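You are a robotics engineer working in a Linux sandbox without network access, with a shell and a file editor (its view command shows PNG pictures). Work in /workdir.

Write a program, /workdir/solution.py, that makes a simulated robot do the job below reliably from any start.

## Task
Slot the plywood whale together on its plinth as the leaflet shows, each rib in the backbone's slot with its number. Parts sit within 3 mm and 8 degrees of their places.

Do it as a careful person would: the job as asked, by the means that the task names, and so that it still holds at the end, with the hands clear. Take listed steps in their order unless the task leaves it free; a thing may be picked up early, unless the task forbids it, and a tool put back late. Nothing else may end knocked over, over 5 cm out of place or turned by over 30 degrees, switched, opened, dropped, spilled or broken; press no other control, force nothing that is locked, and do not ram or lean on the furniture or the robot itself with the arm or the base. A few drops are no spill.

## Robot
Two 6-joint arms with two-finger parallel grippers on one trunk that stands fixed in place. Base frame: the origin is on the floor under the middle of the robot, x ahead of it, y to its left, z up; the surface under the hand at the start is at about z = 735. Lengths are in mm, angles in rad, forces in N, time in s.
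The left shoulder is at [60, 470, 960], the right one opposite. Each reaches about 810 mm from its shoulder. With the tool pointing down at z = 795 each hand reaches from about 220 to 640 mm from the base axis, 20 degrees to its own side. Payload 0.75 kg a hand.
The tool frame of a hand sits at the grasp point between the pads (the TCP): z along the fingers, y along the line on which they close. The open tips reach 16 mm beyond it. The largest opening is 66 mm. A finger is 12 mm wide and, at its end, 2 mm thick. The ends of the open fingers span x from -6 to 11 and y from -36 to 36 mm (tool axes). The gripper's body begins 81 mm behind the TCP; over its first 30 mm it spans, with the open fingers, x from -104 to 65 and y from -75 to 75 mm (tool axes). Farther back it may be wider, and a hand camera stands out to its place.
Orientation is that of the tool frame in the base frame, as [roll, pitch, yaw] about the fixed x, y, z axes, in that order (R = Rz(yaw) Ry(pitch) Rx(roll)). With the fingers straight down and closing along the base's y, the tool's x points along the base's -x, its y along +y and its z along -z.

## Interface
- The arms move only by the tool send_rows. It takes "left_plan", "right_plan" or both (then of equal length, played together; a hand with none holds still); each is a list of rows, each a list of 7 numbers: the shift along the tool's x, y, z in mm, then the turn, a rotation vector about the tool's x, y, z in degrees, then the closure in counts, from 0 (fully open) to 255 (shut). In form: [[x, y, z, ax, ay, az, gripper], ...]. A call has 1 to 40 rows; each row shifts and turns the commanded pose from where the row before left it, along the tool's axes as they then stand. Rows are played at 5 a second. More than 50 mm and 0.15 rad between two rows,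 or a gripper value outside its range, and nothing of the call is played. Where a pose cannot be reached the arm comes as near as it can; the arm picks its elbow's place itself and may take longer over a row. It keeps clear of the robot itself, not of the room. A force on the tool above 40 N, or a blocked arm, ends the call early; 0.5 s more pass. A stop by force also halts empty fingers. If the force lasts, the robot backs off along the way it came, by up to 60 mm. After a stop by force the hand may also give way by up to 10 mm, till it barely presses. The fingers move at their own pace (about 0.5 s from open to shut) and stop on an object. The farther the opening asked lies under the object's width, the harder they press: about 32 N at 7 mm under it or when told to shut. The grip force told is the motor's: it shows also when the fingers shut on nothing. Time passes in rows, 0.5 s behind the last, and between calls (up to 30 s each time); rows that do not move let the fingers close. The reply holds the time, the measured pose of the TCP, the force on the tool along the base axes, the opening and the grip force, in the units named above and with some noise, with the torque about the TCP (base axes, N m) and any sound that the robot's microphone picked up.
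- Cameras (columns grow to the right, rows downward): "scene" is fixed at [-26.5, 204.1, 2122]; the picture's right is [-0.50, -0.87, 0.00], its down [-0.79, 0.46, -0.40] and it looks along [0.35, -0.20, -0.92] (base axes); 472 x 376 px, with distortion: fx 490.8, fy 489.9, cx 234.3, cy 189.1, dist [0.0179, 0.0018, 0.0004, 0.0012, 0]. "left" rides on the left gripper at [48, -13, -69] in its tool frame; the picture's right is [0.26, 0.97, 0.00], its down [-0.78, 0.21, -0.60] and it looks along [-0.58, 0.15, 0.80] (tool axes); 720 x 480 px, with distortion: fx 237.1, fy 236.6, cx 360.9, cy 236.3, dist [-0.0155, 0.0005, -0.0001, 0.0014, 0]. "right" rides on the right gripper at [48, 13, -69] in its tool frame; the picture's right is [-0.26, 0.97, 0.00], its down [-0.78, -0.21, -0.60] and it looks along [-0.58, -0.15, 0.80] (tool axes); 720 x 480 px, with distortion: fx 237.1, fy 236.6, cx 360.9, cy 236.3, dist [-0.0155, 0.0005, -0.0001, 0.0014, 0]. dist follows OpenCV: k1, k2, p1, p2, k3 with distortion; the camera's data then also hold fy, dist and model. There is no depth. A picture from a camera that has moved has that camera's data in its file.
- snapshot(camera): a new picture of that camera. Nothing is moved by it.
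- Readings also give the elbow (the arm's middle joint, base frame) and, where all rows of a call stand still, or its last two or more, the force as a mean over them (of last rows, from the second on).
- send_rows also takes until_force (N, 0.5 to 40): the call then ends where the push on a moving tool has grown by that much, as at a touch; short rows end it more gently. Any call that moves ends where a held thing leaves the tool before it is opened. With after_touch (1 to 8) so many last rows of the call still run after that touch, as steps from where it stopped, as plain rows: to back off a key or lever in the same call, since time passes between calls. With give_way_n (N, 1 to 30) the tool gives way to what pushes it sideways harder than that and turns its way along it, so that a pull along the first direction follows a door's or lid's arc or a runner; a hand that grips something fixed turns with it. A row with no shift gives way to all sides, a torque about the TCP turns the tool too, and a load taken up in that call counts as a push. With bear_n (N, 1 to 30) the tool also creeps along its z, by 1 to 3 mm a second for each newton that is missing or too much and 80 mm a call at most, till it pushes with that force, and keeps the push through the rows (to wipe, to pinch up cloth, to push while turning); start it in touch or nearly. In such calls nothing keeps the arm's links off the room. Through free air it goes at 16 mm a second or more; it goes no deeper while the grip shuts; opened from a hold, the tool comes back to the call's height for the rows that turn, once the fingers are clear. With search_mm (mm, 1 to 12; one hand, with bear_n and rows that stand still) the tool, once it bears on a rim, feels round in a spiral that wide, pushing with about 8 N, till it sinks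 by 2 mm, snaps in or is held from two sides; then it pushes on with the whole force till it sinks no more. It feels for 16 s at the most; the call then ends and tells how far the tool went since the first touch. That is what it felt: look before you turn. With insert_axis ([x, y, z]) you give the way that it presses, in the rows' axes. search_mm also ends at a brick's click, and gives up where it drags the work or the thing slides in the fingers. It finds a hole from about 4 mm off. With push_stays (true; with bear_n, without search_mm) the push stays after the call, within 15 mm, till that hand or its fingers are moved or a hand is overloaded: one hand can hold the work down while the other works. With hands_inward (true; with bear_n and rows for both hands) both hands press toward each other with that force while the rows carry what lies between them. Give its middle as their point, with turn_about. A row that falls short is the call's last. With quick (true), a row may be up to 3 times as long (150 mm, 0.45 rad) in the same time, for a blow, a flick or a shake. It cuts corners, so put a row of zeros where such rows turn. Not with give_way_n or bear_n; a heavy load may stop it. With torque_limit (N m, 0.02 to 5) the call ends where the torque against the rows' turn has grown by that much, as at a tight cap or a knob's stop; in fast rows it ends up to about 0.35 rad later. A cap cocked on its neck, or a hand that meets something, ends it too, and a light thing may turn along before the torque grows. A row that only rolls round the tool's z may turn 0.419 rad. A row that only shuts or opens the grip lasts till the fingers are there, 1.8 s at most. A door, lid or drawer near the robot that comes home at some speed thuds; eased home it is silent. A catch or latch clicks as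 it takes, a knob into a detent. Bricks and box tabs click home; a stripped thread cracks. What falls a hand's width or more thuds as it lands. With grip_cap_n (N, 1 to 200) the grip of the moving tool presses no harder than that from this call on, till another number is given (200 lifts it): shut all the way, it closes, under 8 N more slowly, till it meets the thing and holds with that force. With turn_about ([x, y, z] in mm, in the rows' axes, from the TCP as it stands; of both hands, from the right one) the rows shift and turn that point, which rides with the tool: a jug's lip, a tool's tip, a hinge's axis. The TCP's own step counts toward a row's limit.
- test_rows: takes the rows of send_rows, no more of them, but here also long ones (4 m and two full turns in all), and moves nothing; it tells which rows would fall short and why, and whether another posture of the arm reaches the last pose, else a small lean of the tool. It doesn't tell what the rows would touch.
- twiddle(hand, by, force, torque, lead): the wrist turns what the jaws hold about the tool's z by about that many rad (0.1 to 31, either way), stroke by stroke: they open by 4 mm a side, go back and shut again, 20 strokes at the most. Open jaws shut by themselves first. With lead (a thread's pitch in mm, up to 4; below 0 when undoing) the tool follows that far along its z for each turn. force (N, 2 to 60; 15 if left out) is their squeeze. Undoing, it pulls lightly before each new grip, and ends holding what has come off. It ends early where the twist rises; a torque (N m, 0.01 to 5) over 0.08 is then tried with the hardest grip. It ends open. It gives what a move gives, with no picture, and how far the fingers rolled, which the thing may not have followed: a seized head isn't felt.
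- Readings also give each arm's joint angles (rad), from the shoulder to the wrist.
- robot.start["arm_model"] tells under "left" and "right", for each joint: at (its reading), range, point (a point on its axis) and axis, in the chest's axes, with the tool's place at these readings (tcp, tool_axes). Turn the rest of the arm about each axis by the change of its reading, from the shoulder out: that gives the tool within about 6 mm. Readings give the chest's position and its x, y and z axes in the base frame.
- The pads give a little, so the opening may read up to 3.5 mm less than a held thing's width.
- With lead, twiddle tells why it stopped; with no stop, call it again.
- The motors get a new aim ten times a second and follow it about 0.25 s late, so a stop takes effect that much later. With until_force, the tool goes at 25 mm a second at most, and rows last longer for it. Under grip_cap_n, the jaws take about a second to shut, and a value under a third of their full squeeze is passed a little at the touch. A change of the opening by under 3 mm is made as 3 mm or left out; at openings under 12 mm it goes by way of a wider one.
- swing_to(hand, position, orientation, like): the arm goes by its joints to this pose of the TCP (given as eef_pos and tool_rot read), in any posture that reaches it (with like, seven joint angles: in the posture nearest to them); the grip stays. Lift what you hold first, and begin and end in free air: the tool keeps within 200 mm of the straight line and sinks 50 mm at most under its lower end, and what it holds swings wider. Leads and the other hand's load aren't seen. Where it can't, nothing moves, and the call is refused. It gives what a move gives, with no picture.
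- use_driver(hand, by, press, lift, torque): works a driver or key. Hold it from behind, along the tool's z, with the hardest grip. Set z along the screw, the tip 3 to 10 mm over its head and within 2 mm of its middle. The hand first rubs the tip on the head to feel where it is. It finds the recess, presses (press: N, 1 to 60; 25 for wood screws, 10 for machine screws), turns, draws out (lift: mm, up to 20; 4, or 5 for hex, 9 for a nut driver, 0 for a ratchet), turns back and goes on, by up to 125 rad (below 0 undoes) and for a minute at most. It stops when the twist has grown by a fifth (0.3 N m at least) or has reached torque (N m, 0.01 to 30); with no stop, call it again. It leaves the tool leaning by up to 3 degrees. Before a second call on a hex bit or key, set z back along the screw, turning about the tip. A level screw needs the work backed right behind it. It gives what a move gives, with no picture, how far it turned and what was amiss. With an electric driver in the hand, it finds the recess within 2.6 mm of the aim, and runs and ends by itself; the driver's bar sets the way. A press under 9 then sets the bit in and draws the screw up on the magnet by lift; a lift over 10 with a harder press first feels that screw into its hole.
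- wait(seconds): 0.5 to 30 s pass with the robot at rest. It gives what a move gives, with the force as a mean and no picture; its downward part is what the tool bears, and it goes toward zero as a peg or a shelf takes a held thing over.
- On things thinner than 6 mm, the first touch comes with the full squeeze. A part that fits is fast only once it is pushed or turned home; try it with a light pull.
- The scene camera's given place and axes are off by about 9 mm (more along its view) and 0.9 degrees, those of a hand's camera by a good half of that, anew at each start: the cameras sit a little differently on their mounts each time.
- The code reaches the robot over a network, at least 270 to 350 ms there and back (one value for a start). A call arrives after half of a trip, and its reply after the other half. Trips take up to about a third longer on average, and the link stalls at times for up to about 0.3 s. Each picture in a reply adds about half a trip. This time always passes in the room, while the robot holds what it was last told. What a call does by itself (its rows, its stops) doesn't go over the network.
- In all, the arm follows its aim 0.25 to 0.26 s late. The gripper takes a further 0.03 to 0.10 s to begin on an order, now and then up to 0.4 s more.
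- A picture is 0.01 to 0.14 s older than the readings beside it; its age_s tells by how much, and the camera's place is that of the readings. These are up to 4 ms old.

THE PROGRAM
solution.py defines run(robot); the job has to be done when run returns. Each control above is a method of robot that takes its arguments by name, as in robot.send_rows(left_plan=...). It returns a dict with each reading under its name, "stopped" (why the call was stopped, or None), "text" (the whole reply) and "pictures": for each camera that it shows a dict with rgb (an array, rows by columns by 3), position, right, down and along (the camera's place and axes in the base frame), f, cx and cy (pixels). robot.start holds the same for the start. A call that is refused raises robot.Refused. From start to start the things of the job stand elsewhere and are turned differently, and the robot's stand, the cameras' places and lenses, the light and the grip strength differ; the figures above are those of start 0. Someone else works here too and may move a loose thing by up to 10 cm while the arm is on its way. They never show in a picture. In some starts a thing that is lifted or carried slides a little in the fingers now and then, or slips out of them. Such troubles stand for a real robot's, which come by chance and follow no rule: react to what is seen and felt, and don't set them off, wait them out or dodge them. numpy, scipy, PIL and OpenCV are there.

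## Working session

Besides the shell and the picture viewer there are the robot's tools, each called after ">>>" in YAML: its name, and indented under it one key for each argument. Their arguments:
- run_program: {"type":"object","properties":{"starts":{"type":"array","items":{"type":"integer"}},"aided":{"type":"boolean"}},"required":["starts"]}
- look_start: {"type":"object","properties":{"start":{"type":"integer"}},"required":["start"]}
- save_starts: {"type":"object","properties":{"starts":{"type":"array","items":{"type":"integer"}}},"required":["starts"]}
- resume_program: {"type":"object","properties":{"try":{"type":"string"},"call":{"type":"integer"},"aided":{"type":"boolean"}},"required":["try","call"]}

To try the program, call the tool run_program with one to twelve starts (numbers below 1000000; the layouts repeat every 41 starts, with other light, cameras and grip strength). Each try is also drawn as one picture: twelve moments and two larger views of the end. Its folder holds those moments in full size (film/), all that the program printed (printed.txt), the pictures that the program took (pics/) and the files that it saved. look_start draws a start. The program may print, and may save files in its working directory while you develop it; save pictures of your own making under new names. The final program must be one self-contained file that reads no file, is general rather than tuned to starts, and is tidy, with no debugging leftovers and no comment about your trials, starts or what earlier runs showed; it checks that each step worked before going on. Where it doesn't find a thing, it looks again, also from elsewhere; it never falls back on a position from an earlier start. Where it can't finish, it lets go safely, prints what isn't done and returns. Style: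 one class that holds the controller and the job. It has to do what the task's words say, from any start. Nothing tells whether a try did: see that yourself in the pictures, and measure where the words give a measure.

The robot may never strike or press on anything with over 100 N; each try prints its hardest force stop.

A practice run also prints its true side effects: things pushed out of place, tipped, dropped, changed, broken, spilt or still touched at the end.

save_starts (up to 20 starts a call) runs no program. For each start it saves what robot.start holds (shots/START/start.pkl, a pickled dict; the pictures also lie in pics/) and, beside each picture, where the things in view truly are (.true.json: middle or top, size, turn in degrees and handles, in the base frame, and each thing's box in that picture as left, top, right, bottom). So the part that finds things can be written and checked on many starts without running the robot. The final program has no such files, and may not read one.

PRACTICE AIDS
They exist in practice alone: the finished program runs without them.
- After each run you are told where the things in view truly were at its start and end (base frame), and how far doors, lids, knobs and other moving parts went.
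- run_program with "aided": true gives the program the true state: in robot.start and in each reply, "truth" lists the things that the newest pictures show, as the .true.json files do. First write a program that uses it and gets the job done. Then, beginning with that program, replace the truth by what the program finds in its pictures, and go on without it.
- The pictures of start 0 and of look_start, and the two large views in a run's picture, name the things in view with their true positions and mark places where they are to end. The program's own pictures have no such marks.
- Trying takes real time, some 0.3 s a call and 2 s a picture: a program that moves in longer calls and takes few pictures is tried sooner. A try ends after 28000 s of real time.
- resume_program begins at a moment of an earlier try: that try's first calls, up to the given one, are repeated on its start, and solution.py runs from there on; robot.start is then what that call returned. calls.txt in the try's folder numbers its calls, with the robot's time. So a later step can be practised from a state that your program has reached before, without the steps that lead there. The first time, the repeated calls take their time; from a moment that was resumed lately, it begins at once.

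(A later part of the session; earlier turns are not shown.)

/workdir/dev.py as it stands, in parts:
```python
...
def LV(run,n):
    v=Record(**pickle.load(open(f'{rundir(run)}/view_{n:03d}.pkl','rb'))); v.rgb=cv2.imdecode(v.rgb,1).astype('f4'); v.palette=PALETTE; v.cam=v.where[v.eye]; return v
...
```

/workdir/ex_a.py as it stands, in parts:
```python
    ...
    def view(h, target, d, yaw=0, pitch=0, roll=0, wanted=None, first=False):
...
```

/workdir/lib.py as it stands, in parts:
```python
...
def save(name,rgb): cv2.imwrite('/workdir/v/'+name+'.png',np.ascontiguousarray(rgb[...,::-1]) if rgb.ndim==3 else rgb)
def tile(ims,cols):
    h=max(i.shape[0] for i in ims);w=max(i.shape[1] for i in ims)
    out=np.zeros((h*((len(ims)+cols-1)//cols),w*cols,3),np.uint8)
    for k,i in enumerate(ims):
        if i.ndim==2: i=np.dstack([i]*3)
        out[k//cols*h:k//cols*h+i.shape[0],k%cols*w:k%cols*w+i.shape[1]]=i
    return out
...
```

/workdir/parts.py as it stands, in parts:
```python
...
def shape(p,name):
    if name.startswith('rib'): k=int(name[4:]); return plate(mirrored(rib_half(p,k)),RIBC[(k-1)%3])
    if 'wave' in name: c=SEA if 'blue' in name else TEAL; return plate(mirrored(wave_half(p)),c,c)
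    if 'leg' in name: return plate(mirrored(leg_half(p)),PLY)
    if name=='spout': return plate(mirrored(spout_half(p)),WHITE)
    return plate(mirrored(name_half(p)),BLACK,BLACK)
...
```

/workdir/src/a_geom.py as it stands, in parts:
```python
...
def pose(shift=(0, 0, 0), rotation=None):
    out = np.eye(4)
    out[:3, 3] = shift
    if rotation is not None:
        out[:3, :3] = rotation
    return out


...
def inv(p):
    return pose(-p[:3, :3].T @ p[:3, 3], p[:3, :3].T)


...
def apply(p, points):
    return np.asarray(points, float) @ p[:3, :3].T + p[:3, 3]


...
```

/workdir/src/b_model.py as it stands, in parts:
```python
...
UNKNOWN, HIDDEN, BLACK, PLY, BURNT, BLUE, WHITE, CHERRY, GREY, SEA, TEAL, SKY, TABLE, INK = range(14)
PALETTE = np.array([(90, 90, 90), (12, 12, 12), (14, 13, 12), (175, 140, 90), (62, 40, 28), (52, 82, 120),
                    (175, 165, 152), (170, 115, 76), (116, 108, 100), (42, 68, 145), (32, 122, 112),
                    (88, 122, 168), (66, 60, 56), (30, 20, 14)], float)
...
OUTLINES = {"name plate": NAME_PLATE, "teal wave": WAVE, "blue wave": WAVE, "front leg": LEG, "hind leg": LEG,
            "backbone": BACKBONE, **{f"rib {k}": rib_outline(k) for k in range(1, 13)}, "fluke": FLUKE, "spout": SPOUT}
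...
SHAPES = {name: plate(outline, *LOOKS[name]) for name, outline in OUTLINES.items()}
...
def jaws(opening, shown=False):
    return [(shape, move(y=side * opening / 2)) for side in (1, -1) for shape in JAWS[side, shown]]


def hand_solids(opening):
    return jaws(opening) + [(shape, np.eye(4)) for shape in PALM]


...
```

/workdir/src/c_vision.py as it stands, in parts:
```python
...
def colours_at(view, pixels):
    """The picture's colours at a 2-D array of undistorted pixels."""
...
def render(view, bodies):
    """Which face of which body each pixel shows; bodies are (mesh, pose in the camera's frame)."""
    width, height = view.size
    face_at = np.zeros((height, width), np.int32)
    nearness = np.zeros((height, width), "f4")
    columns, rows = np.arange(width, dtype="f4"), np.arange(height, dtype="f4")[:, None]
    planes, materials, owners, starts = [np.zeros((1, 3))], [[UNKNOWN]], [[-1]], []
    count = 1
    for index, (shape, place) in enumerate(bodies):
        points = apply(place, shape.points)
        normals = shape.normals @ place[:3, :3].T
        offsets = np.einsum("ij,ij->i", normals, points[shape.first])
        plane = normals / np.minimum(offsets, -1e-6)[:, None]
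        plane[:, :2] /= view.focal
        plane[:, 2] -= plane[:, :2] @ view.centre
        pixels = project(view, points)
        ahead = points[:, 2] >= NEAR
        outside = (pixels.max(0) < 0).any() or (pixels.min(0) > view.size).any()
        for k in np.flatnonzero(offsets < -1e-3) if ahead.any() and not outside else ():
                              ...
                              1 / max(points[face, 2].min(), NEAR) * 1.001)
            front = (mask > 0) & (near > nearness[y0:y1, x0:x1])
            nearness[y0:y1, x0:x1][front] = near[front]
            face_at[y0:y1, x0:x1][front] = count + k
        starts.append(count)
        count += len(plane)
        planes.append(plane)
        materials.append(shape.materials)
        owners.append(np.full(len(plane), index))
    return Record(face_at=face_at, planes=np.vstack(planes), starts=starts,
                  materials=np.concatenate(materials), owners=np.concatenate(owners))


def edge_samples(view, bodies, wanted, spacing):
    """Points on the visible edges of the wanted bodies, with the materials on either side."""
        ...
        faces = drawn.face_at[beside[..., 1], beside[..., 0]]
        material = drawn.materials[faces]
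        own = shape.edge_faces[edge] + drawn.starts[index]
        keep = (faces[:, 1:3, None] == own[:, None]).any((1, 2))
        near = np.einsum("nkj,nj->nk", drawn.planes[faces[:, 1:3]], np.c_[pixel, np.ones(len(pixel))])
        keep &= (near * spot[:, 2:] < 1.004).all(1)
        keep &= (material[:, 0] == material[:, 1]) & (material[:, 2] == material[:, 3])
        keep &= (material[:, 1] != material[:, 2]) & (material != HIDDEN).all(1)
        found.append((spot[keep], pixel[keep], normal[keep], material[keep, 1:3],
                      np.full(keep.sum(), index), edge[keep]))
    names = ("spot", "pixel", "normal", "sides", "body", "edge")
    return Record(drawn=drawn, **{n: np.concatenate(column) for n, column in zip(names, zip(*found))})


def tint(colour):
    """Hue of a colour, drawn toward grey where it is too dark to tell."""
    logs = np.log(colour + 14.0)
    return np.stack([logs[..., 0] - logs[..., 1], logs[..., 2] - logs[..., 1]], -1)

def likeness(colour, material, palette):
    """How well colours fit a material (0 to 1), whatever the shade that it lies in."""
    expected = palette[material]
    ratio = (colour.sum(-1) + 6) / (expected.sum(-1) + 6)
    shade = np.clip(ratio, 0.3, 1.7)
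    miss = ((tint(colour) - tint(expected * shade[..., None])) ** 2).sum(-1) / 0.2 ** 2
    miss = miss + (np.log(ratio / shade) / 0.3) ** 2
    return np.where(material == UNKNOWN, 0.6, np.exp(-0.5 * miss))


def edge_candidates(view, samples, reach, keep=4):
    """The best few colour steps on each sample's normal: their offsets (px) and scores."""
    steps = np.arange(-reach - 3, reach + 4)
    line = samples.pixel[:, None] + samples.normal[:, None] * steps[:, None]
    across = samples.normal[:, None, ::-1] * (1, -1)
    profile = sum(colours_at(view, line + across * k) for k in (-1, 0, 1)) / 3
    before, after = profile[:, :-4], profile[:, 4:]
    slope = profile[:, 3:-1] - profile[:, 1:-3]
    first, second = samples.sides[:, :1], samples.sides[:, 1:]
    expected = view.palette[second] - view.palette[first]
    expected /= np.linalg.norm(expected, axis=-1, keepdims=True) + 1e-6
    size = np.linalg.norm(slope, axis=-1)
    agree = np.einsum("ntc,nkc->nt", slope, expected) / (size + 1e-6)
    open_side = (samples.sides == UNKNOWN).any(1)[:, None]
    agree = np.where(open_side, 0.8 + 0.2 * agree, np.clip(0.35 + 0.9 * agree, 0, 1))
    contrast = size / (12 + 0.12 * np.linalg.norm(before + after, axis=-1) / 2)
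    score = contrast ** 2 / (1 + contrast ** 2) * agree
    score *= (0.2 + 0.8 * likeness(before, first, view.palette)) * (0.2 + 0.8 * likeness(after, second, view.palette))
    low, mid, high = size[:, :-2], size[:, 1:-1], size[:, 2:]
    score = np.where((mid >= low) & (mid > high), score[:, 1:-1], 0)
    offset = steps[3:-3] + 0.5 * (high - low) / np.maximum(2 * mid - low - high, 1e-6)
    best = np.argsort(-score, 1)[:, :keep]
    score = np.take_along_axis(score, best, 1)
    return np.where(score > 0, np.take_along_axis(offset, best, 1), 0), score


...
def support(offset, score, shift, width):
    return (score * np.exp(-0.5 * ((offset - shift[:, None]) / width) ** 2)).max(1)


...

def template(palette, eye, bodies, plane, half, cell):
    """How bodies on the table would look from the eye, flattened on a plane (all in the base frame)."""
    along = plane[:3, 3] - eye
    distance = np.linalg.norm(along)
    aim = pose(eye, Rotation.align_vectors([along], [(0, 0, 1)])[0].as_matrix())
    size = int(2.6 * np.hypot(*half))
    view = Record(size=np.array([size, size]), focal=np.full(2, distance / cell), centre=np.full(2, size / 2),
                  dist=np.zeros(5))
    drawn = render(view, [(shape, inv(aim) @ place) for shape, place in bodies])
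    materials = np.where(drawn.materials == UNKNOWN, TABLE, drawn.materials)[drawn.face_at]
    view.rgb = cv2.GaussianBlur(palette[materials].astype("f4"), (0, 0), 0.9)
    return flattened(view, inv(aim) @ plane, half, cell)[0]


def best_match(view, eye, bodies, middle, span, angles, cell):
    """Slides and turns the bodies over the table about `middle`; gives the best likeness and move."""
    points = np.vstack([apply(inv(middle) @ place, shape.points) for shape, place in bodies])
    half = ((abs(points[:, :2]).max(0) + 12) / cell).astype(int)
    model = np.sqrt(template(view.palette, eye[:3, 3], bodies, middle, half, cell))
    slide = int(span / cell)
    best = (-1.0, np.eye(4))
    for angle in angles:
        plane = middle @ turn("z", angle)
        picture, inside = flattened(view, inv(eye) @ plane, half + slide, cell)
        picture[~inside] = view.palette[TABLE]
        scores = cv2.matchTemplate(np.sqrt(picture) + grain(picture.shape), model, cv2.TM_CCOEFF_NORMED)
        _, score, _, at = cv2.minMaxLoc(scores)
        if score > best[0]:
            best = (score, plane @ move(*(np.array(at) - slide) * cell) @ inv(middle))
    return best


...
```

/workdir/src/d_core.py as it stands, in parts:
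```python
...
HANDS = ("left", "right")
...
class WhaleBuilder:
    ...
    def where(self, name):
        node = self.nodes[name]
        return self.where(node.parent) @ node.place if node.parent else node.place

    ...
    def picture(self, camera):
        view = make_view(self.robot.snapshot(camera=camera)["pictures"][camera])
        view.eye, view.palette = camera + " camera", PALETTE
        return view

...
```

View /workdir/v/w.png

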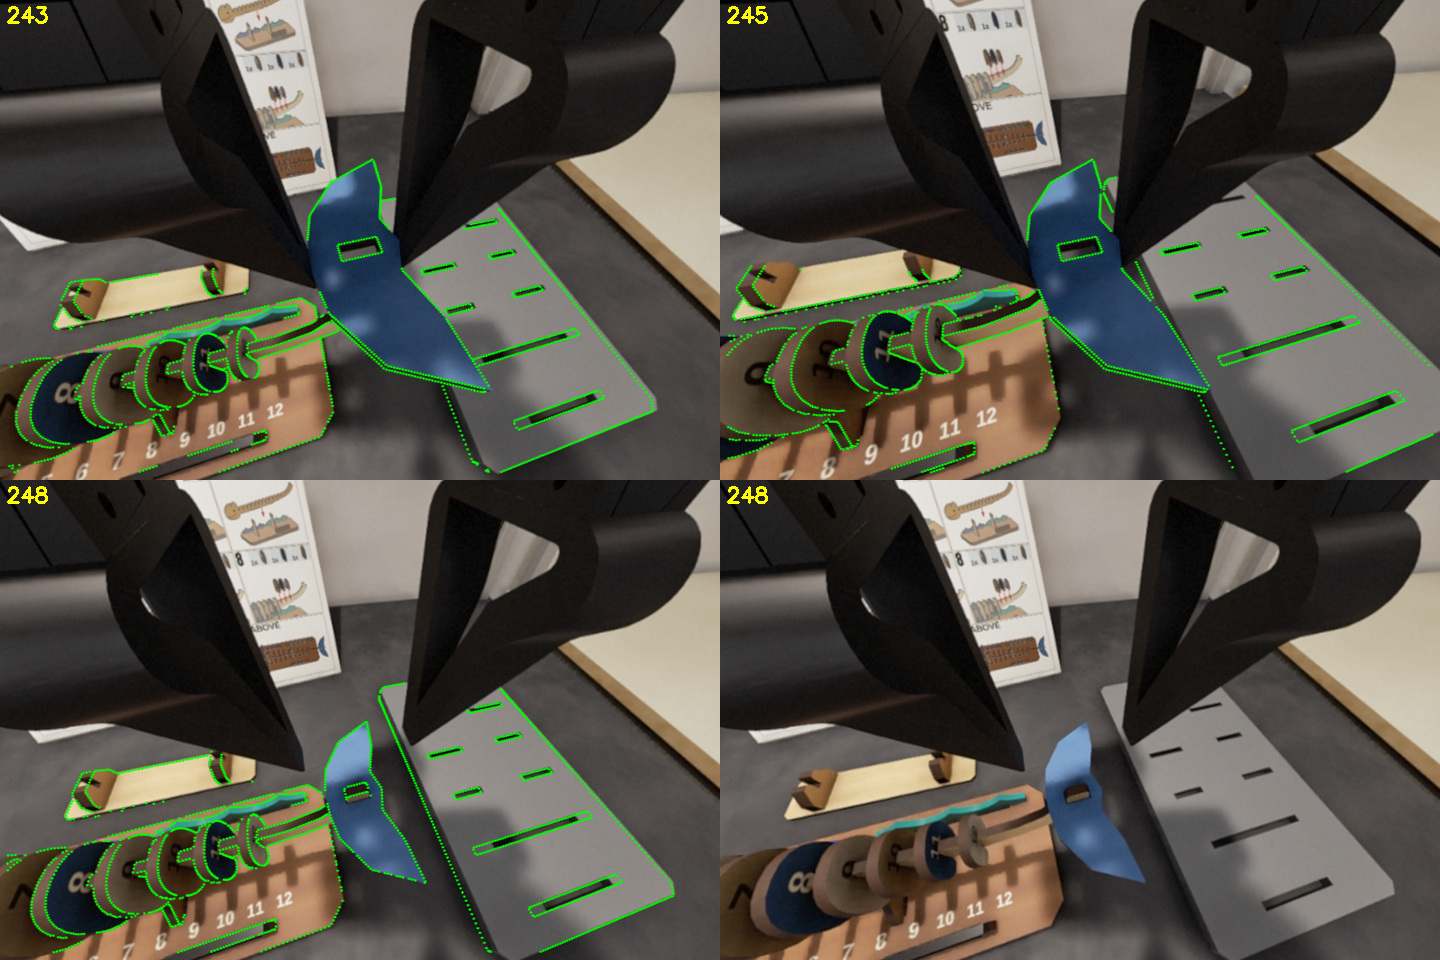

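```bash
cd /workdir && python - <<'E'
import cv2,numpy as np,glob
ims=[cv2.imread(sorted(glob.glob(f'runs/018_start{s}/film/*.png'))[-1]) for s in (0,8,2)]
print([i.shape for i in ims])
h,w=ims[0].shape[:2]
ims=[cv2.resize(i[int(h*.3):int(h*.8),int(w*.25):int(w*.8)],None,fx=640/(w*.55),fy=640/(w*.55),interpolation=cv2.INTER_CUBIC) for i in ims]
cv2.imwrite('v/w.png',np.hstack(ims))
E
awk '/===== rib 3/,/===== rib 6/' runs/018_start2/log.txt | grep -v "^ >" | sed -E 's/reg ([0-9]+) .*(backbone:[0-9\/]+).*moved/reg \1 \2/' | cut -c1-140 | awk '/hover/{p=1} /=====/{p=0; print} p' | head -120
```

```text
[(400, 640, 3), (400, 640, 3), (400, 640, 3)]
===== rib 3 [('left', array([ -5.95,   0.  ,  70.34, 178.46,   0.  ,  23.49]), 6.0)]
   hover miss [-0.21 -0.06  0.78 -0.06  0.09 -0.25]
l t 1003.8 at [448.   59.3 925.3] lag [  1  33   4 -16  -2   1] F [9.4, -10.4, -0.2] op 5.0  
l t 1005.4 at [446.4  59.4 924.5] lag [  1  32   8 -15  -1   1] F [7.2, -8.6, -1.4] op 5.0  
l t 1007.1 at [447.8  59.1 925.2] lag [  1  32   6 -14   4   3] F [1.7, -2.4, -2.4] op 5.0  
l t 1008.8 at [448.1  58.1 925.7] lag [  1  29  11 -18  -6   4] F [3.0, -2.3, -3.2] op 5.0  
l t 1010.4 at [447.6  59.2 926.2] lag [  2  29   8 -20   1   6] F [-2.0, 1.4, -4.2] op 5.0  
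l t 1012.1 at [447.8  58.9 926.9] lag [  2  28   8 -20  -1   6] F [-0.6, 0.5, -3.3] op 5.0  
l t 1013.8 at [448.   58.4 927.7] lag [  1  29   3 -19   2   5] F [-1.6, 1.8, -3.1] op 5.0  
l t 1015.4 at [447.3  59.4 928.1] lag [  1  28   3 -20   3   5] F [1.3, -0.3, -2.0] op 5.0  
l t 1017.1 at [447.   58.  928.8] lag [  1  28   0 -15   6   5] F [-2.8, 2.8, -3.5] op 5.0  
l t 1018.7 at [447.9  58.6 929.5] lag [  2  27   1 -16   5   5] F [-3.0, 2.4, -2.3] op 5.0  
l t 1020.4 at [447.6  58.8 929.8] lag [  2  28  -2 -20   6   5] F [7.5, -7.8, 0.2] op 5.0  
l t 1022.1 at [447.4  58.3 929.5] lag [  2  27   0 -20   2   6] F [6.8, -8.1, 1.3] op 5.0  
l t 1024.0 at [446.1  58.9 916.2] lag [  2   7   6 -17  -2   8] F [-2.8, 4.9, -0.1] op 5.0  
   entered miss [-1.42 -0.89 -0.07 -0.03  0.31  0.03]
l t 1025.7 at [448.4  60.6 913.3] lag [  3   6  -3 -13   4   1] F [0.5, -1.5, 1.5] op 5.0  
l t 1027.3 at [448.3  60.5 910.5] lag [ -1   8   1 -16   0   4] F [-0.9, 2.3, 0.5] op 5.0  
  reg 116 backbone:321/359 [ 0.6  -0.02  0.15 -0.02 -0.14  0.09]
   in hand [-0.29  0.15  0.5   0.31  0.47  0.28]
   inside miss True [ 1.4   0.65  0.12  0.01 -0.01  0.15]
l t 1029.8 at [447.3  61.  905.6] lag [ -1  10   0 -15   4  -3] F [2.9, -2.9, 1.8] op 5.0  
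l t 1031.4 at [447.7  60.6 904.1] lag [ -1   7   0 -13   2  -4] F [0.8, -1.3, 2.3] op 5.0  
l t 1033.1 at [447.7  60.7 902.3] lag [  0   6  -2 -17   5   7] F [0.2, -0.4, 2.6] op 5.0  
l t 1034.9 at [448.1  60.4 899.6] lag [ -1   3   0 -17   1   8] F [0.4, -1.3, 2.4] op 5.0  
l t 1036.6 at [446.9  60.2 894.6] lag [  1   3   7 -19  -4   9] F [1.4, -2.3, 2.3] op 5.0  
l t 1038.3 at [446.9  60.1 892.5] lag [  1   3   8 -20   0   6] F [-1.8, 3.5, 1.8] op 5.0  
l t 1040.0 at [447.7  58.7 890.1] lag [  2   5   6 -19   4  10] F [-3.8, 5.4, 1.4] op 5.0  
  reg 117 backbone:361/405 [-0.08  0.15 -0.3  -0.2   0.11 -0.05]
   in hand [-0.33  0.17  0.62  0.32  0.51  0.3 ]
   hover miss [ 0.54 -1.53  3.61 -0.65 -0.69  0.41]
l t 1042.2 at [447.8  57.3 890.4] lag [  1   7   3 -17   4   8] F [-1.1, 1.0, 2.3] op 5.0  
l t 1043.9 at [447.   58.7 888. ] lag [  1  10   3 -16   6   8] F [-6.6, 7.2, -1.4] op 5.0  
l t 1045.6 at [447.2  58.  888. ] lag [  1  11   1 -14   7   7] F [-1.8, 1.3, 0.7] op 5.0  
l t 1047.2 at [447.3  57.8 888.1] lag [  1  11   2 -14   5   8] F [0.9, -0.3, 1.3] op 5.0  
l t 1048.9 at [447.4  58.3 888. ] lag [  2  11   3 -16   3   8] F [-3.0, 3.1, -0.7] op 5.0  
l t 1050.3 at [447.1  58.5 884.1] lag [  2   1   4 -15   1   9] F [0.4, -0.6, 2.2] op 5.0  
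   entered miss [ 0.4  -1.61  4.96 -0.37 -0.45  0.28]
l t 1052.0 at [448.3  59.4 883.7] lag [  5   3   9 -19  -6   9] F [1.0, -1.0, 2.2] op 5.0  
l t 1053.6 at [448.3  59.7 881.7] lag [  0   4   6 -15   0   6] F [-3.1, 3.9, -0.1] op 5.0  
l t 1055.3 at [447.8  59.7 878.9] lag [  0   3   1 -15   1   0] F [0.5, -1.2, 2.9] op 5.0  
l t 1057.0 at [448.   59.7 876.9] lag [  1   6   0 -17  11   7] F [-2.3, 2.6, 1.6] op 5.0  
  reg 118 backbone:394/445 [-0.25  0.07  0.17  0.04 -0.05 -0.02]
   in hand [-0.42  0.19  0.85  0.33  0.51  0.33]
   inside miss True [ 0.5  -0.41  2.51 -0.14 -0.26  0.71]
l t 1059.2 at [448.6  61.4 873.1] lag [  3   7   5 -16  -1   4] F [1.9, -3.4, 0.9] op 5.0  
l t 1060.9 at [448.   61.1 872.7] lag [ -1   6   6 -13   0   7] F [-2.0, 2.7, 2.0] op 5.0  
l t 1062.6 at [448.2  60.6 871.1] lag [  1   5   7 -16   9   9] F [-5.3, 5.3, 0.1] op 5.0  
l t 1064.2 at [447.1  62.  864.2] lag [  1   8   6 -18   3   7] F [-5.4, 5.7, -0.2] op 5.0  
  reg 119 backbone:390/454 [-0.3  -0.29 -0.18  0.02  0.    0.01]
   in hand [-0.46  0.2   0.81  0.32  0.52  0.34]
   seated [ 0.06  0.69 -0.62  0.82  0.43 -0.35]
l t 1066.3 at [447.5  62.2 863.5] lag [  3  23   4 -15  -1   6] F [6.4, -6.9, -0.4] op 5.0  
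l t 1068.0 at [448.   62.5 863.2] lag [  2  22   7 -16  -6   8] F [5.3, -6.5, 0.0] op 13.9  
l t 1069.7 at [447.7  62.5 868.7] lag [  2  32   9 -19  -1   9] F [4.6, -6.5, -1.8] op 13.9  
l t 1071.4 at [448.   62.7 871.9] lag [  1  33   2 -17   6   9] F [-1.0, 1.5, -3.2] op 13.9  
l t 1072.8 at [448.9  63.2 877.1] lag [  1  36   3 -22   4  14] F [4.3, -5.2, -2.7] op 13.9  
l t 1074.5 at [447.6  62.7 880. ] lag [  1  35   9 -17  -2   5] F [2.3, -2.4, -4.2] op 13.9  
l t 1076.2 at [447.2  63.4 883.2] lag [  1  36  10 -14   1   6] F [1.8, -1.6, -5.3] op 13.9  
l t 1077.9 at [448.2  62.8 888.3] lag [  1  39   3 -14   4   7] F [1.0, -1.5, -4.3] op 13.9  
l t 1079.9 at [447.1  63.  933. ] lag [  1  34  14 -16  -3   3] F [0.7, -2.7, -4.2] op 13.9  
  reg 120 backbone:283/316 [ 0.65 -0.07 -0.53 -0.06  0.07  0.06]
   placed [ 0.38  0.15 -0.37  0.44 -0.41  0.07] backbone [-0.66 -0.51  0.63  0.2  -0.4  -0.5 ]
===== rib 4 [('left', array([ -6.21,   0.  ,  72.98, 178.46,   0.  ,  23.49]), 6.0)]
   hover miss [ 0.67 -0.76  1.49 -0.2  -0.03  0.02]
l t 1154.6 at [445.9  37.  924.3] lag [ -1   6  14 -18 -10   3] F [2.3, -3.4, 2.6] op 5.0  
l t 1156.1 at [444.8  37.2 921.4] lag [ -1   3  14 -13  -7   4] F [-4.5, 4.6, 0.5] op 5.0  
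   entered miss [-1.76 -0.25  1.72 -0.09  0.55  0.06]
l t 1157.8 at [444.2  38.5 914. ] lag [ -1   7   6 -10  -2  -2] F [-4.1, 5.4, 0.7] op 5.0  
l t 1159.6 at [445.1  37.7 916.8] lag [  0  37   7 -13  -2  -1] F [5.7, -7.6, -1.1] op 5.0  
l t 1161.5 at [445.   38.4 913.7] lag [  1   6   1 -17   2  -1] F [-2.6, 3.8, 1.2] op 5.0  
  reg 129 backbone:291/322 [-0.39  0.05  0.04  0.02 -0.06 -0.01]
   in hand [-0.95  0.07  1.56  0.14 -0.76  0.07]
   inside miss True [-1.06  0.68  0.06  0.74  0.37 -0.06]
l t 1163.9 at [446.   39.2 911.6] lag [  5  41  -9 -19   7   6] F [8.8, -12.2, 0.0] op 5.0  
l t 1165.6 at [446.3  39.  910.6] lag [  4  39 -11 -18   9   3] F [7.9, -10.5, -0.9] op 5.0  
l t 1167.4 at [445.1  40.9 900.7] lag [ -1  10   0 -17   6   3] F [-4.1, 6.8, 0.1] op 5.0  
l t 1169.1 at [444.9  40.8 895.5] lag [ -1  11   9 -19  -6   8] F [3.6, -4.8, 1.8] op 5.0  
l t 1170.5 at [444.9  40.2 894.8] lag [ -1   8   5 -17   6   4] F [-6.1, 8.7, -1.0] op 5.0  
l t 1172.2 at [445.2  39.7 892.6] lag [  1   9  -7 -19  10   9] F [0.4, -0.3, 3.3] op 5.0  
l t 1173.9 at [444.3  40.7 885.3] lag [ -1   5  11 -17  -7   8] F [1.5, -1.3, 1.6] op 5.0  
  reg 130 backbone:314/373 [0.16 0.04 0.44 0.36 0.03 0.11]
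   in hand [-0.95  0.11  1.71  0.15 -0.82  0.06]
   hover miss [-0.71  2.63 -3.73  0.21  0.64 -0.3 ]
l t 1176.2 at [445.8  40.4 884.7] lag [ -2   7   9 -22   6   7] F [-5.2, 7.9, 0.8] op 5.0  
l t 1177.9 at [445.5  39.  884.7] lag [ -2   8   7 -18   0   1] F [-6.4, 7.8, -0.9] op 5.0  
l t 1179.6 at [445.6  38.9 884.7] lag [ -2   8   6 -18  -1   1] F [-5.1, 7.4, -1.1] op 5.0  
l t 1181.2 at [445.6  38.3 885.9] lag [ -1   9   0 -17   3   1] F [0.8, -2.1, 1.6] op 5.0  
l t 1182.7 at [445.6  39.  880.6] lag [ -2   7   2 -19   0   2] F [-1.5, 4.0, 0.7] op 5.0  
   entered miss [-0.9   0.56 -0.63  0.12  1.01 -0.5 ]
l t 1184.4 at [445.2  40.3 878. ] lag [ -2  39  -1 -15   3  -3] F [7.0, -7.7, -2.4] op 5.0  
l t 1186.3 at [444.9  40.4 873.7] lag [ -1   9   2 -17   0   2] F [-4.2, 5.8, 0.6] op 5.0  
  reg 131 backbone:299/369 [-0.35 -0.03 -0.02 -0.07 -0.07 -0.08]
   in hand [-1.06  0.13  1.78  0.16 -1.04  0.09]
   inside miss True [-0.85  0.81 -1.7   1.15  0.68  0.01]
l t 1188.6 at [445.1  42.9 870.8] lag [  4  37   2 -18   0   7] F [8.4, -11.5, -1.7] op 5.0  
l t 1190.5 at [444.7  43.7 867.2] lag [ -2   5   2 -20   4  10] F [-1.1, 3.1, 3.6] op 5.0  
  reg 132 backbone:277/369 [-0.18  0.14 -0.07 -0.03 -0.03  0.04]
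   in hand [-1.    0.14  1.89  0.14 -1.01  0.11]
   seated [ 0.01 -0.09  1.66  1.3  -0.02  0.18]
l t 1192.9 at [444.7  44.6 867.1] lag [  1  23   3 -15  -1   6] F [2.4, -3.0, -0.3] op 5.0  
l t 1194.6 at [444.6  44.7 867.1] lag [  1  23   2 -13   0   4] F [0.8, -1.2, -1.4] op 17.2  
l t 1196.3 at [444.1  46.1 872.8] lag [  1  36   7 -19   2   9] F [5.6, -6.7, -3.3] op 17.2  
l t 1198.0 at [443.2  45.8 875.6] lag [  1  35  12 -15  -4   3] F [0.8, -1.4, -3.8] op 17.2  
l t 1199.6 at [444.   46.  882.2] lag [  1  34   7 -17   2   5] F [3.5, -4.9, -2.7] op 17.2  
l t 1201.3 at [443.3  46.4 884.2] lag [  1  34   6 -18   6   6] F [4.4, -7.2, -2.1] op 17.2  
l t 1202.8 at [444.2  45.  889.5] lag [  1  35  11 -17   3   7] F [2.6, -4.3, -3.4] op 17.2  
l t 1204.4 at [443.5  46.8 892.6] lag [  1  32  11 -19   0  10] F [0.1, -0.1, -4.3] op 17.2  
l t 1206.5 at [442.4  46.1 938.2] lag [  4  36  11 -22   3  16] F [1.4, -0.8, -3.8] op 17.2  
  reg 133 backbone:238/277 [ 0.39 -0.44 -0.58 -0.22  0.04  0.01]
   placed [-0.07 -0.17  0.37 -0.05 -0.19 -0.27] backbone [-5.26 -0.61  1.05  0.28 -2.13  0.06]
===== rib 5 [('left', array([   5.95,    0.  ,   70.82,   -0.  , -165.  ,   -0.  ]), 6.0)]
   hover miss [-0.25  1.13  4.08  0.17  0.09  0.34]
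l t 1269.8 at [444.1  19.  925.2] lag [ -1   7   7 -14   2   2] F [-7.3, 9.8, -2.1] op 5.0  
l t 1271.4 at [444.5  18.3 916.9] lag [  0   6   3 -16  -1   3] F [1.2, -2.4, 2.8] op 5.0  
   entered miss [-0.17  1.73  1.03 -0.22 -0.32  0.29]
l t 1273.1 at [445.   20.2 914.8] lag [  4  39  -3 -17   6   4] F [9.5, -12.9, 0.0] op 5.0  
l t 1274.8 at [445.4  19.9 913. ] lag [  3  37   0 -19   1   3] F [8.7, -11.7, -0.8] op 5.0  
l t 1276.5 at [444.5  19.7 911.6] lag [ -1  36  -2 -16   6  -1] F [3.2, -3.2, -2.0] op 5.0  
  reg 142 backbone:246/295 [-0.16 -0.19 -0.06 -0.07  0.03  0.04]
```

View /workdir/v/w.png

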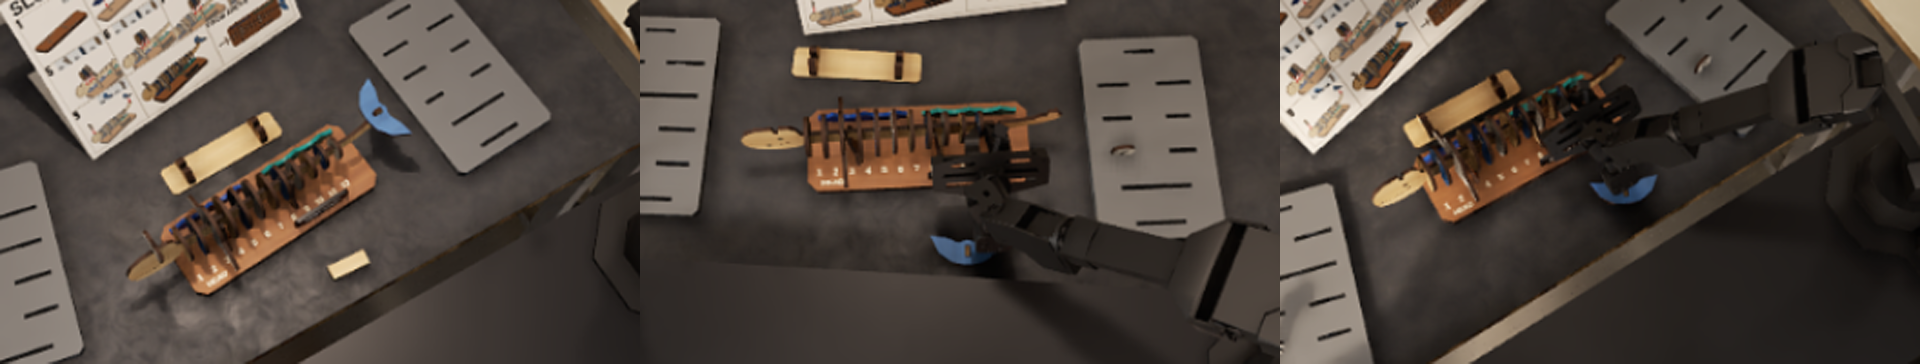

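```bash
cd /workdir && export OMP_NUM_THREADS=1 && cat > t.py <<'E'
from dev import *
names='UNKNOWN HIDDEN BLACK PLY BURNT BLUE WHITE CHERRY GREY SEA TEAL SKY TABLE INK'.split()
for run,ns in (('018_start0',range(20,260,5)),('018_start8',range(20,220,5)),('018_start2',range(20,200,5))):
    acc={}
    for n in ns:
        v=LV(run,n)
        if 'scene' in v.eye: continue
        eye=inv(v.cam); nm=[k for k in v.where if k in SHAPES and k not in('leaflet','trunk')]
        bodies=[(SHAPES[k],eye@v.where[k]) for k in nm]
        for h in HANDS: bodies+=[(s,eye@v.where[h]@p) for s,p in (jaws(v.opening[h]) if h in v.eye else hand_solids(v.opening[h]))]
        d=render(v,bodies)
        nz=np.concatenate([[0]]+[(s.normals@(v.cam@p)[:3,:3].T)[:,2] for s,p in bodies])
        M=d.materials[d.face_at].astype('u1'); ok=cv2.erode(M,np.ones((5,5)))==cv2.dilate(M,np.ones((5,5)))
        yy,xx=np.mgrid[0:480,0:720]; col=colours_at(v,np.dstack([xx,yy]).astype(float))
        B=np.digitize(nz[d.face_at],[-.25,.25,.7])
        for m in range(2,14):
            for b in range(4):
                k=ok&(M==m)&(B==b)
                if k.sum()>30: acc.setdefault((m,b),[]).append(np.median(col[k],0))
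    print(run)
    for (m,b),c in sorted(acc.items()):
        c=np.array(c); r=c.sum(1)/PALETTE[m].sum()
        if len(c)>3: print('  ',names[m],['down','vert','slant','top'][b],len(c),np.median(c,0).round(),'ratio',np.percentile(r,[10,50,90]))
E
python t.py
```

```text
018_start0
   BLACK vert 22 [41. 22. 14.] ratio [0.58 1.95 3.59]
   BLACK top 23 [31. 23. 19.] ratio [0.8  1.85 2.92]
   PLY vert 43 [101.  71.  41.] ratio [0.29 0.53 0.77]
   PLY top 36 [207. 174. 124.] ratio [1.16 1.24 1.33]
   BURNT vert 45 [26. 13.  7.] ratio [0.11 0.37 0.6 ]
   BURNT slant 48 [45. 27. 17.] ratio [0.32 0.69 0.92]
   BURNT top 47 [68. 46. 34.] ratio [0.43 1.13 1.42]
   BLUE vert 34 [15. 23. 40.] ratio [0.19 0.29 0.65]
   WHITE vert 36 [85. 74. 62.] ratio [0.28 0.45 0.72]
   CHERRY top 35 [155. 100.  66.] ratio [0.77 0.89 1.  ]
   GREY vert 32 [42. 37. 34.] ratio [0.31 0.35 0.43]
   GREY top 45 [123. 114. 107.] ratio [0.83 1.06 1.17]
   SEA vert 13 [30. 18. 47.] ratio [0.25 0.31 0.66]
   SEA top 20 [ 38.  64. 125.] ratio [0.59 0.9  1.03]
   TEAL vert 21 [30. 43. 36.] ratio [0.28 0.39 0.9 ]
   TEAL top 27 [ 44. 131. 123.] ratio [0.55 1.12 1.26]
   SKY top 14 [ 84. 118. 160.] ratio [0.47 0.96 1.06]
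   INK top 46 [31. 26. 23.] ratio [0.22 1.24 4.41]
018_start8
   BLACK vert 21 [37. 20. 12.] ratio [0.65 1.76 2.88]
   BLACK top 19 [31. 23. 18.] ratio [0.84 1.84 3.68]
   PLY vert 37 [129.  90.  54.] ratio [0.28 0.68 0.92]
   PLY top 16 [195. 161. 108.] ratio [0.95 1.14 1.32]
   BURNT vert 38 [30. 16.  9.] ratio [0.15 0.43 0.81]
   BURNT slant 39 [48. 27. 16.] ratio [0.39 0.7  0.92]
   BURNT top 40 [59. 38. 27.] ratio [0.59 0.96 1.16]
   BLUE vert 26 [18. 29. 38.] ratio [0.2  0.36 0.85]
   WHITE vert 26 [104.  87.  71.] ratio [0.32 0.53 0.92]
   CHERRY top 28 [140.  85.  53.] ratio [0.68 0.77 0.87]
   GREY vert 23 [52. 49. 45.] ratio [0.28 0.45 0.57]
   GREY top 34 [122. 111. 102.] ratio [0.87 1.03 1.18]
   SEA vert 14 [33. 33. 57.] ratio [0.26 0.47 0.59]
   SEA top 22 [ 39.  61. 112.] ratio [0.65 0.84 1.07]
   TEAL vert 15 [42. 68. 58.] ratio [0.32 0.6  0.81]
   TEAL top 22 [ 45. 120. 108.] ratio [0.85 1.02 1.22]
   SKY top 10 [ 56.  79. 107.] ratio [0.37 0.64 0.73]
   INK top 34 [21. 17. 15.] ratio [0.19 0.84 2.64]
018_start2
   BLACK vert 16 [34. 22. 14.] ratio [0.43 1.8  2.5 ]
   BLACK top 15 [24. 18. 14.] ratio [0.98 1.41 3.31]
   PLY vert 33 [126.  87.  51.] ratio [0.28 0.65 1.05]
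   PLY top 26 [164. 122.  75.] ratio [0.81 0.89 1.  ]
   BURNT vert 32 [29. 15.  8.] ratio [0.2 0.4 0.7]
   BURNT slant 36 [39. 21. 13.] ratio [0.38 0.56 0.9 ]
   BURNT top 36 [48. 30. 19.] ratio [0.57 0.74 1.01]
   BLUE vert 22 [19. 29. 36.] ratio [0.18 0.36 1.78]
   WHITE vert 25 [98. 77. 63.] ratio [0.31 0.48 1.3 ]
   CHERRY top 26 [111.  66.  40.] ratio [0.5  0.6  0.75]
   GREY vert 23 [44. 37. 31.] ratio [0.25 0.34 0.59]
   GREY top 34 [100.  94.  88.] ratio [0.73 0.87 1.28]
   SEA vert 13 [27. 25. 48.] ratio [0.21 0.38 0.57]
   SEA top 22 [28. 45. 86.] ratio [0.55 0.62 0.9 ]
   TEAL vert 12 [30. 58. 51.] ratio [0.31 0.51 0.65]
   TEAL top 20 [ 33. 100.  90.] ratio [0.7  0.84 0.94]
   SKY top 7 [ 51.  73. 105.] ratio [0.12 0.6  0.74]
   INK top 32 [15. 11.  8.] ratio [0.21 0.52 1.01]
```

```bash
cd /workdir && export OMP_NUM_THREADS=1 && cat > ed.py <<'E'
def sub(f,a,b,n=1):
    f='/workdir/src/'+f; s=open(f).read(); assert s.count(a)>=1,(f,a); open(f,'w').write(s.replace(a,b) if n==0 else s.replace(a,b,n))
def cut(f,a,b,new):
    f='/workdir/src/'+f; s=open(f).read(); i=s.index(a); j=s.index(b,i+1) if b else len(s); open(f,'w').write(s[:i]+new+s[j:])
E
cat > t2.py <<'E'
from dev import *
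for run,ns in (('018_start0',range(20,260,8)),('018_start8',range(20,220,8)),('018_start2',range(20,200,8))):
    out=[]; off=[]
    for n in ns:
        v=LV(run,n)
        if 'scene' in v.eye: continue
        eye=inv(v.cam); nm=[k for k in v.where if k in SHAPES and k not in('leaflet','trunk')]
        bodies=[(SHAPES[k],eye@v.where[k]) for k in nm]
        want=[i for i,k in enumerate(nm) if k in OUTLINES and abs(v.where[k][1,3]-v.where['plinth'][1,3])<200 and abs(v.where[k][0,3]-v.where['plinth'][0,3])<60]
        if not want: continue
        for h in HANDS: bodies+=[(s,eye@v.where[h]@p) for s,p in (jaws(v.opening[h]) if h in v.eye else hand_solids(v.opening[h]))]
        s=edge_samples(v,bodies,want,4)
        if len(s.spot)<100 or np.linalg.norm(v.cam[:3,3]-v.where['plinth'][:3,3])>290: continue
        o,sc=edge_candidates(v,s,8); hit=support(o,sc,np.zeros(len(o)),1.0)>.12
        wrong=np.mean([(support(o,sc,np.full(len(o),d),1.0)>.12) for d in (-6,-4,4,6)],0)
        k=getattr(s,'sure',np.ones(len(o)))>.7
        out.append((hit.mean(),wrong.mean(),hit[k].mean(),wrong[k].mean(),k.mean()))
    out=np.array(out); print(run,len(out),out.mean(0),out.min(0))
E
python t2.py; python - <<'E'
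import sys; sys.path.insert(0,'/workdir')
from ed import *
f='c_vision.py'
sub(f,'''    planes, materials, owners, starts = [np.zeros((1, 3))], [[UNKNOWN]], [[-1]], []''','''    planes, materials, shades, starts = [np.zeros((1, 3))], [[UNKNOWN]], [[1.0]], []''')
sub(f,'''        owners.append(np.full(len(plane), index))
''','''        shades.append(0.45 + 0.55 * np.maximum(normals @ view.pose[2, :3], 0))
''')
sub(f,'owners=np.concatenate(owners))','shades=np.concatenate(shades))')
sub(f,'    for index, (shape, place) in enumerate(bodies):\n        points = apply(place, shape.points)\n        normals','    for shape, place in bodies:\n        points = apply(place, shape.points)\n        normals')
sub(f,'''material[keep, 1:3],
                      np.full(keep.sum(), index), edge[keep]))
    names = ("spot", "pixel", "normal", "sides", "body", "edge")
    return Record(drawn=drawn, **{n: np.concatenate(column) for n, column in zip(names, zip(*found))})
''','''material[keep, 1:3],
                      drawn.shades[faces[keep, 1:3]], np.full(keep.sum(), index)))
    spot, pixel, normal, sides, shades, body = [np.concatenate(column) for column in zip(*found)]
    first, second = np.moveaxis(PALETTE[sides] * shades[..., None], 1, 0)
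    size = np.linalg.norm(second - first, axis=1) + 1e-6
    sure = np.clip(size / (0.3 * np.linalg.norm(first + second, axis=1)) - 0.3, 0, 1) * (sides != UNKNOWN).all(1)
    return Record(spot=spot, pixel=pixel, normal=normal, sides=sides, shades=shades, body=body,
                  step=(second - first) / size[:, None], sure=sure)
''')
sub(f,'''def likeness(colour, material, palette):''','''def likeness(colour, material, light):''')
sub(f,'''    expected = palette[material]
''','''    expected = PALETTE[material]
''')
sub(f,'np.clip(ratio, 0.3, 1.7)','np.clip(ratio, 0.3 * light, 1.7)')
cut(f,'    first, second = samples.sides[:, :1]','    contrast =','''    size = np.linalg.norm(slope, axis=-1)
    agree = np.einsum("ntc,nc->nt", slope, samples.step) / (size + 1e-6)
    sure = samples.sure[:, None]
    agree = (1 - sure) * (0.8 + 0.2 * agree) + sure * np.clip(0.35 + 0.9 * agree, 0, 1)
''')
sub(f,'''    score *= (0.2 + 0.8 * likeness(before, first, view.palette)) * (0.2 + 0.8 * likeness(after, second, view.palette))
''','''    for side, colour in enumerate((before, after)):
        score *= 0.2 + 0.8 * likeness(colour, samples.sides[:, side, None], samples.shades[:, side, None])
''')
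sub(f,'def template(palette, eye,','def template(eye,')
sub(f,'''                  dist=np.zeros(5))
    drawn''','''                  dist=np.zeros(5), pose=aim)
    drawn''')
sub(f,'''    materials = np.where(drawn.materials == UNKNOWN, TABLE, drawn.materials)[drawn.face_at]
    view.rgb = cv2.GaussianBlur(palette[materials].astype("f4"), (0, 0), 0.9)''','''    colours = PALETTE[np.where(drawn.materials == UNKNOWN, TABLE, drawn.materials)] * drawn.shades[:, None]
    view.rgb = cv2.GaussianBlur(colours[drawn.face_at].astype("f4"), (0, 0), 0.9)''')
sub(f,'template(view.palette, eye','template(eye')
sub(f,'view.palette[TABLE]','PALETTE[TABLE]')
sub('d_core.py','view.eye, view.palette = camera + " camera", PALETTE','view.eye = camera + " camera"')
E
python t2.py
```

```text
018_start0 14 [0.69 0.03 0.69 0.03 1.  ] [0.45 0.   0.45 0.   1.  ]
018_start8 13 [0.69 0.03 0.69 0.03 1.  ] [0.47 0.01 0.47 0.01 1.  ]
018_start2 11 [0.71 0.03 0.71 0.03 1.  ] [0.47 0.   0.47 0.   1.  ]
018_start0 14 [0.77 0.04 0.77 0.02 0.68] [0.47 0.   0.47 0.   0.55]
018_start8 13 [0.76 0.04 0.76 0.03 0.68] [0.48 0.01 0.4  0.   0.57]
018_start2 11 [0.74 0.04 0.74 0.03 0.66] [0.44 0.   0.44 0.   0.46]
```

```bash
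cd /workdir && export OMP_NUM_THREADS=1 && cat > t3.py <<'E'
from dev import *
ims=[]
for run,n in (('018_start0',245),('018_start0',204),('018_start8',188),('018_start2',148)):
    v=LV(run,n); eye=inv(v.cam); nm=[k for k in v.where if k in SHAPES and k not in('leaflet','trunk')]
    bodies=[(SHAPES[k],eye@v.where[k]) for k in nm]; want=range(len(nm))
    for h in HANDS: bodies+=[(s,eye@v.where[h]@p) for s,p in (jaws(v.opening[h]) if h in v.eye else hand_solids(v.opening[h]))]
    s=edge_samples(v,bodies,want,4); o,sc=edge_candidates(v,s,8); hit=support(o,sc,np.zeros(len(o)),1.0)>.12
    yy,xx=np.mgrid[0:480,0:720]; im=colours_at(v,np.dstack([xx,yy]).astype(float)); im=(255*(im/255)**.7).astype('u1')
    im=cv2.resize(im,None,fx=2,fy=2,interpolation=cv2.INTER_CUBIC)
    for p,h in zip(s.pixel,hit): cv2.circle(im,tuple(np.round(p*2+.5).astype(int)),1,(0,255,0) if h else (255,0,0),-1)
    c=np.median(s.pixel[~hit],0).astype(int)*2; x0=np.clip(c[0]-400,0,640); y0=np.clip(c[1]-280,0,400)
    ims.append(np.ascontiguousarray(im[y0:y0+560,x0:x0+800][::-1,::-1]))
save('w',tile(ims,2))
E
python t3.py
```

```text
(no output)
```

View /workdir/v/w.png

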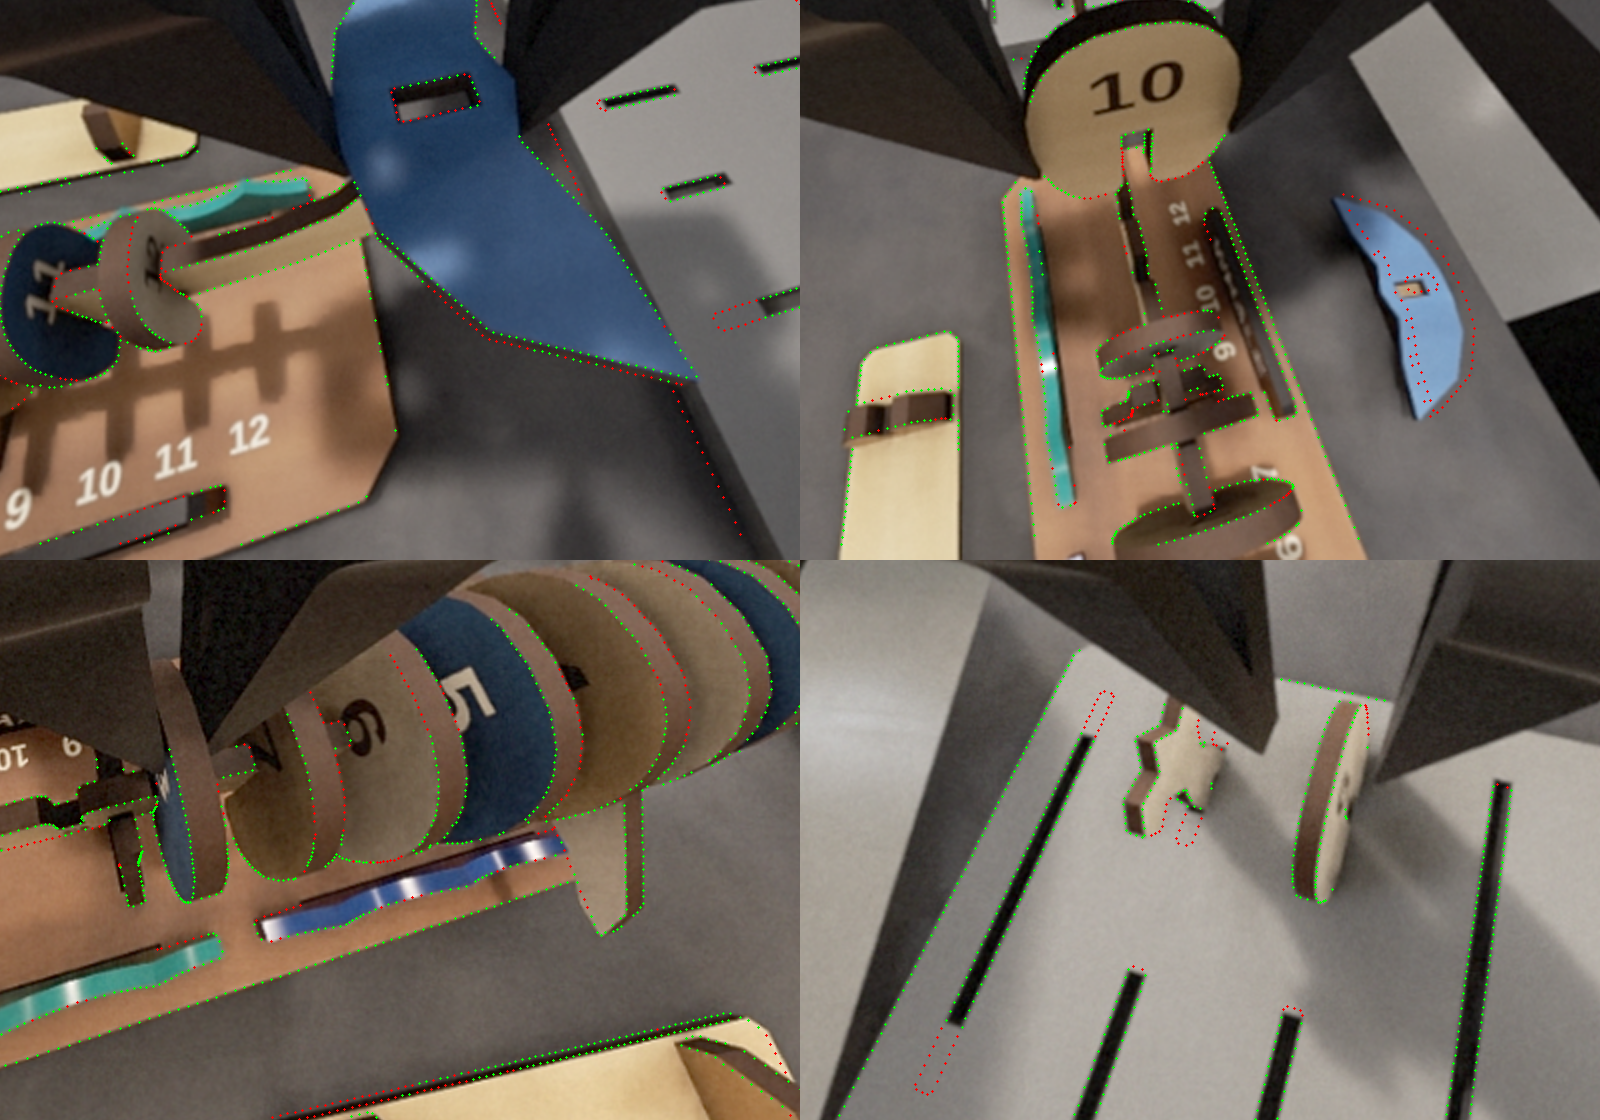

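```bash
cd /workdir && export OMP_NUM_THREADS=1 && for p in "7 + 0.08" "5 + 0.06"; do sed -i -E "s/contrast = size \/ \([0-9. +]+\* np/contrast = size \/ ($p * np/" src/c_vision.py; grep -n "contrast = " src/c_vision.py; python t2.py; done; sed -i -E "s/contrast = size \/ \([0-9. +]+\* np/contrast = size \/ (7 + 0.08 * np/" src/c_vision.py
```

```text
158:    contrast = size / (7 + 0.08 * np.linalg.norm(before + after, axis=-1) / 2)
018_start0 14 [0.82 0.05 0.8  0.03 0.68] [0.5  0.01 0.5  0.   0.55]
018_start8 13 [0.79 0.06 0.78 0.05 0.68] [0.5  0.01 0.4  0.01 0.57]
018_start2 11 [0.79 0.05 0.78 0.04 0.66] [0.63 0.   0.67 0.   0.46]
158:    contrast = size / (5 + 0.06 * np.linalg.norm(before + after, axis=-1) / 2)
018_start0 14 [0.83 0.07 0.82 0.05 0.68] [0.5  0.01 0.5  0.   0.55]
018_start8 13 [0.8  0.09 0.79 0.07 0.68] [0.5  0.02 0.41 0.01 0.57]
018_start2 11 [0.82 0.07 0.81 0.05 0.66] [0.67 0.   0.69 0.   0.46]
```

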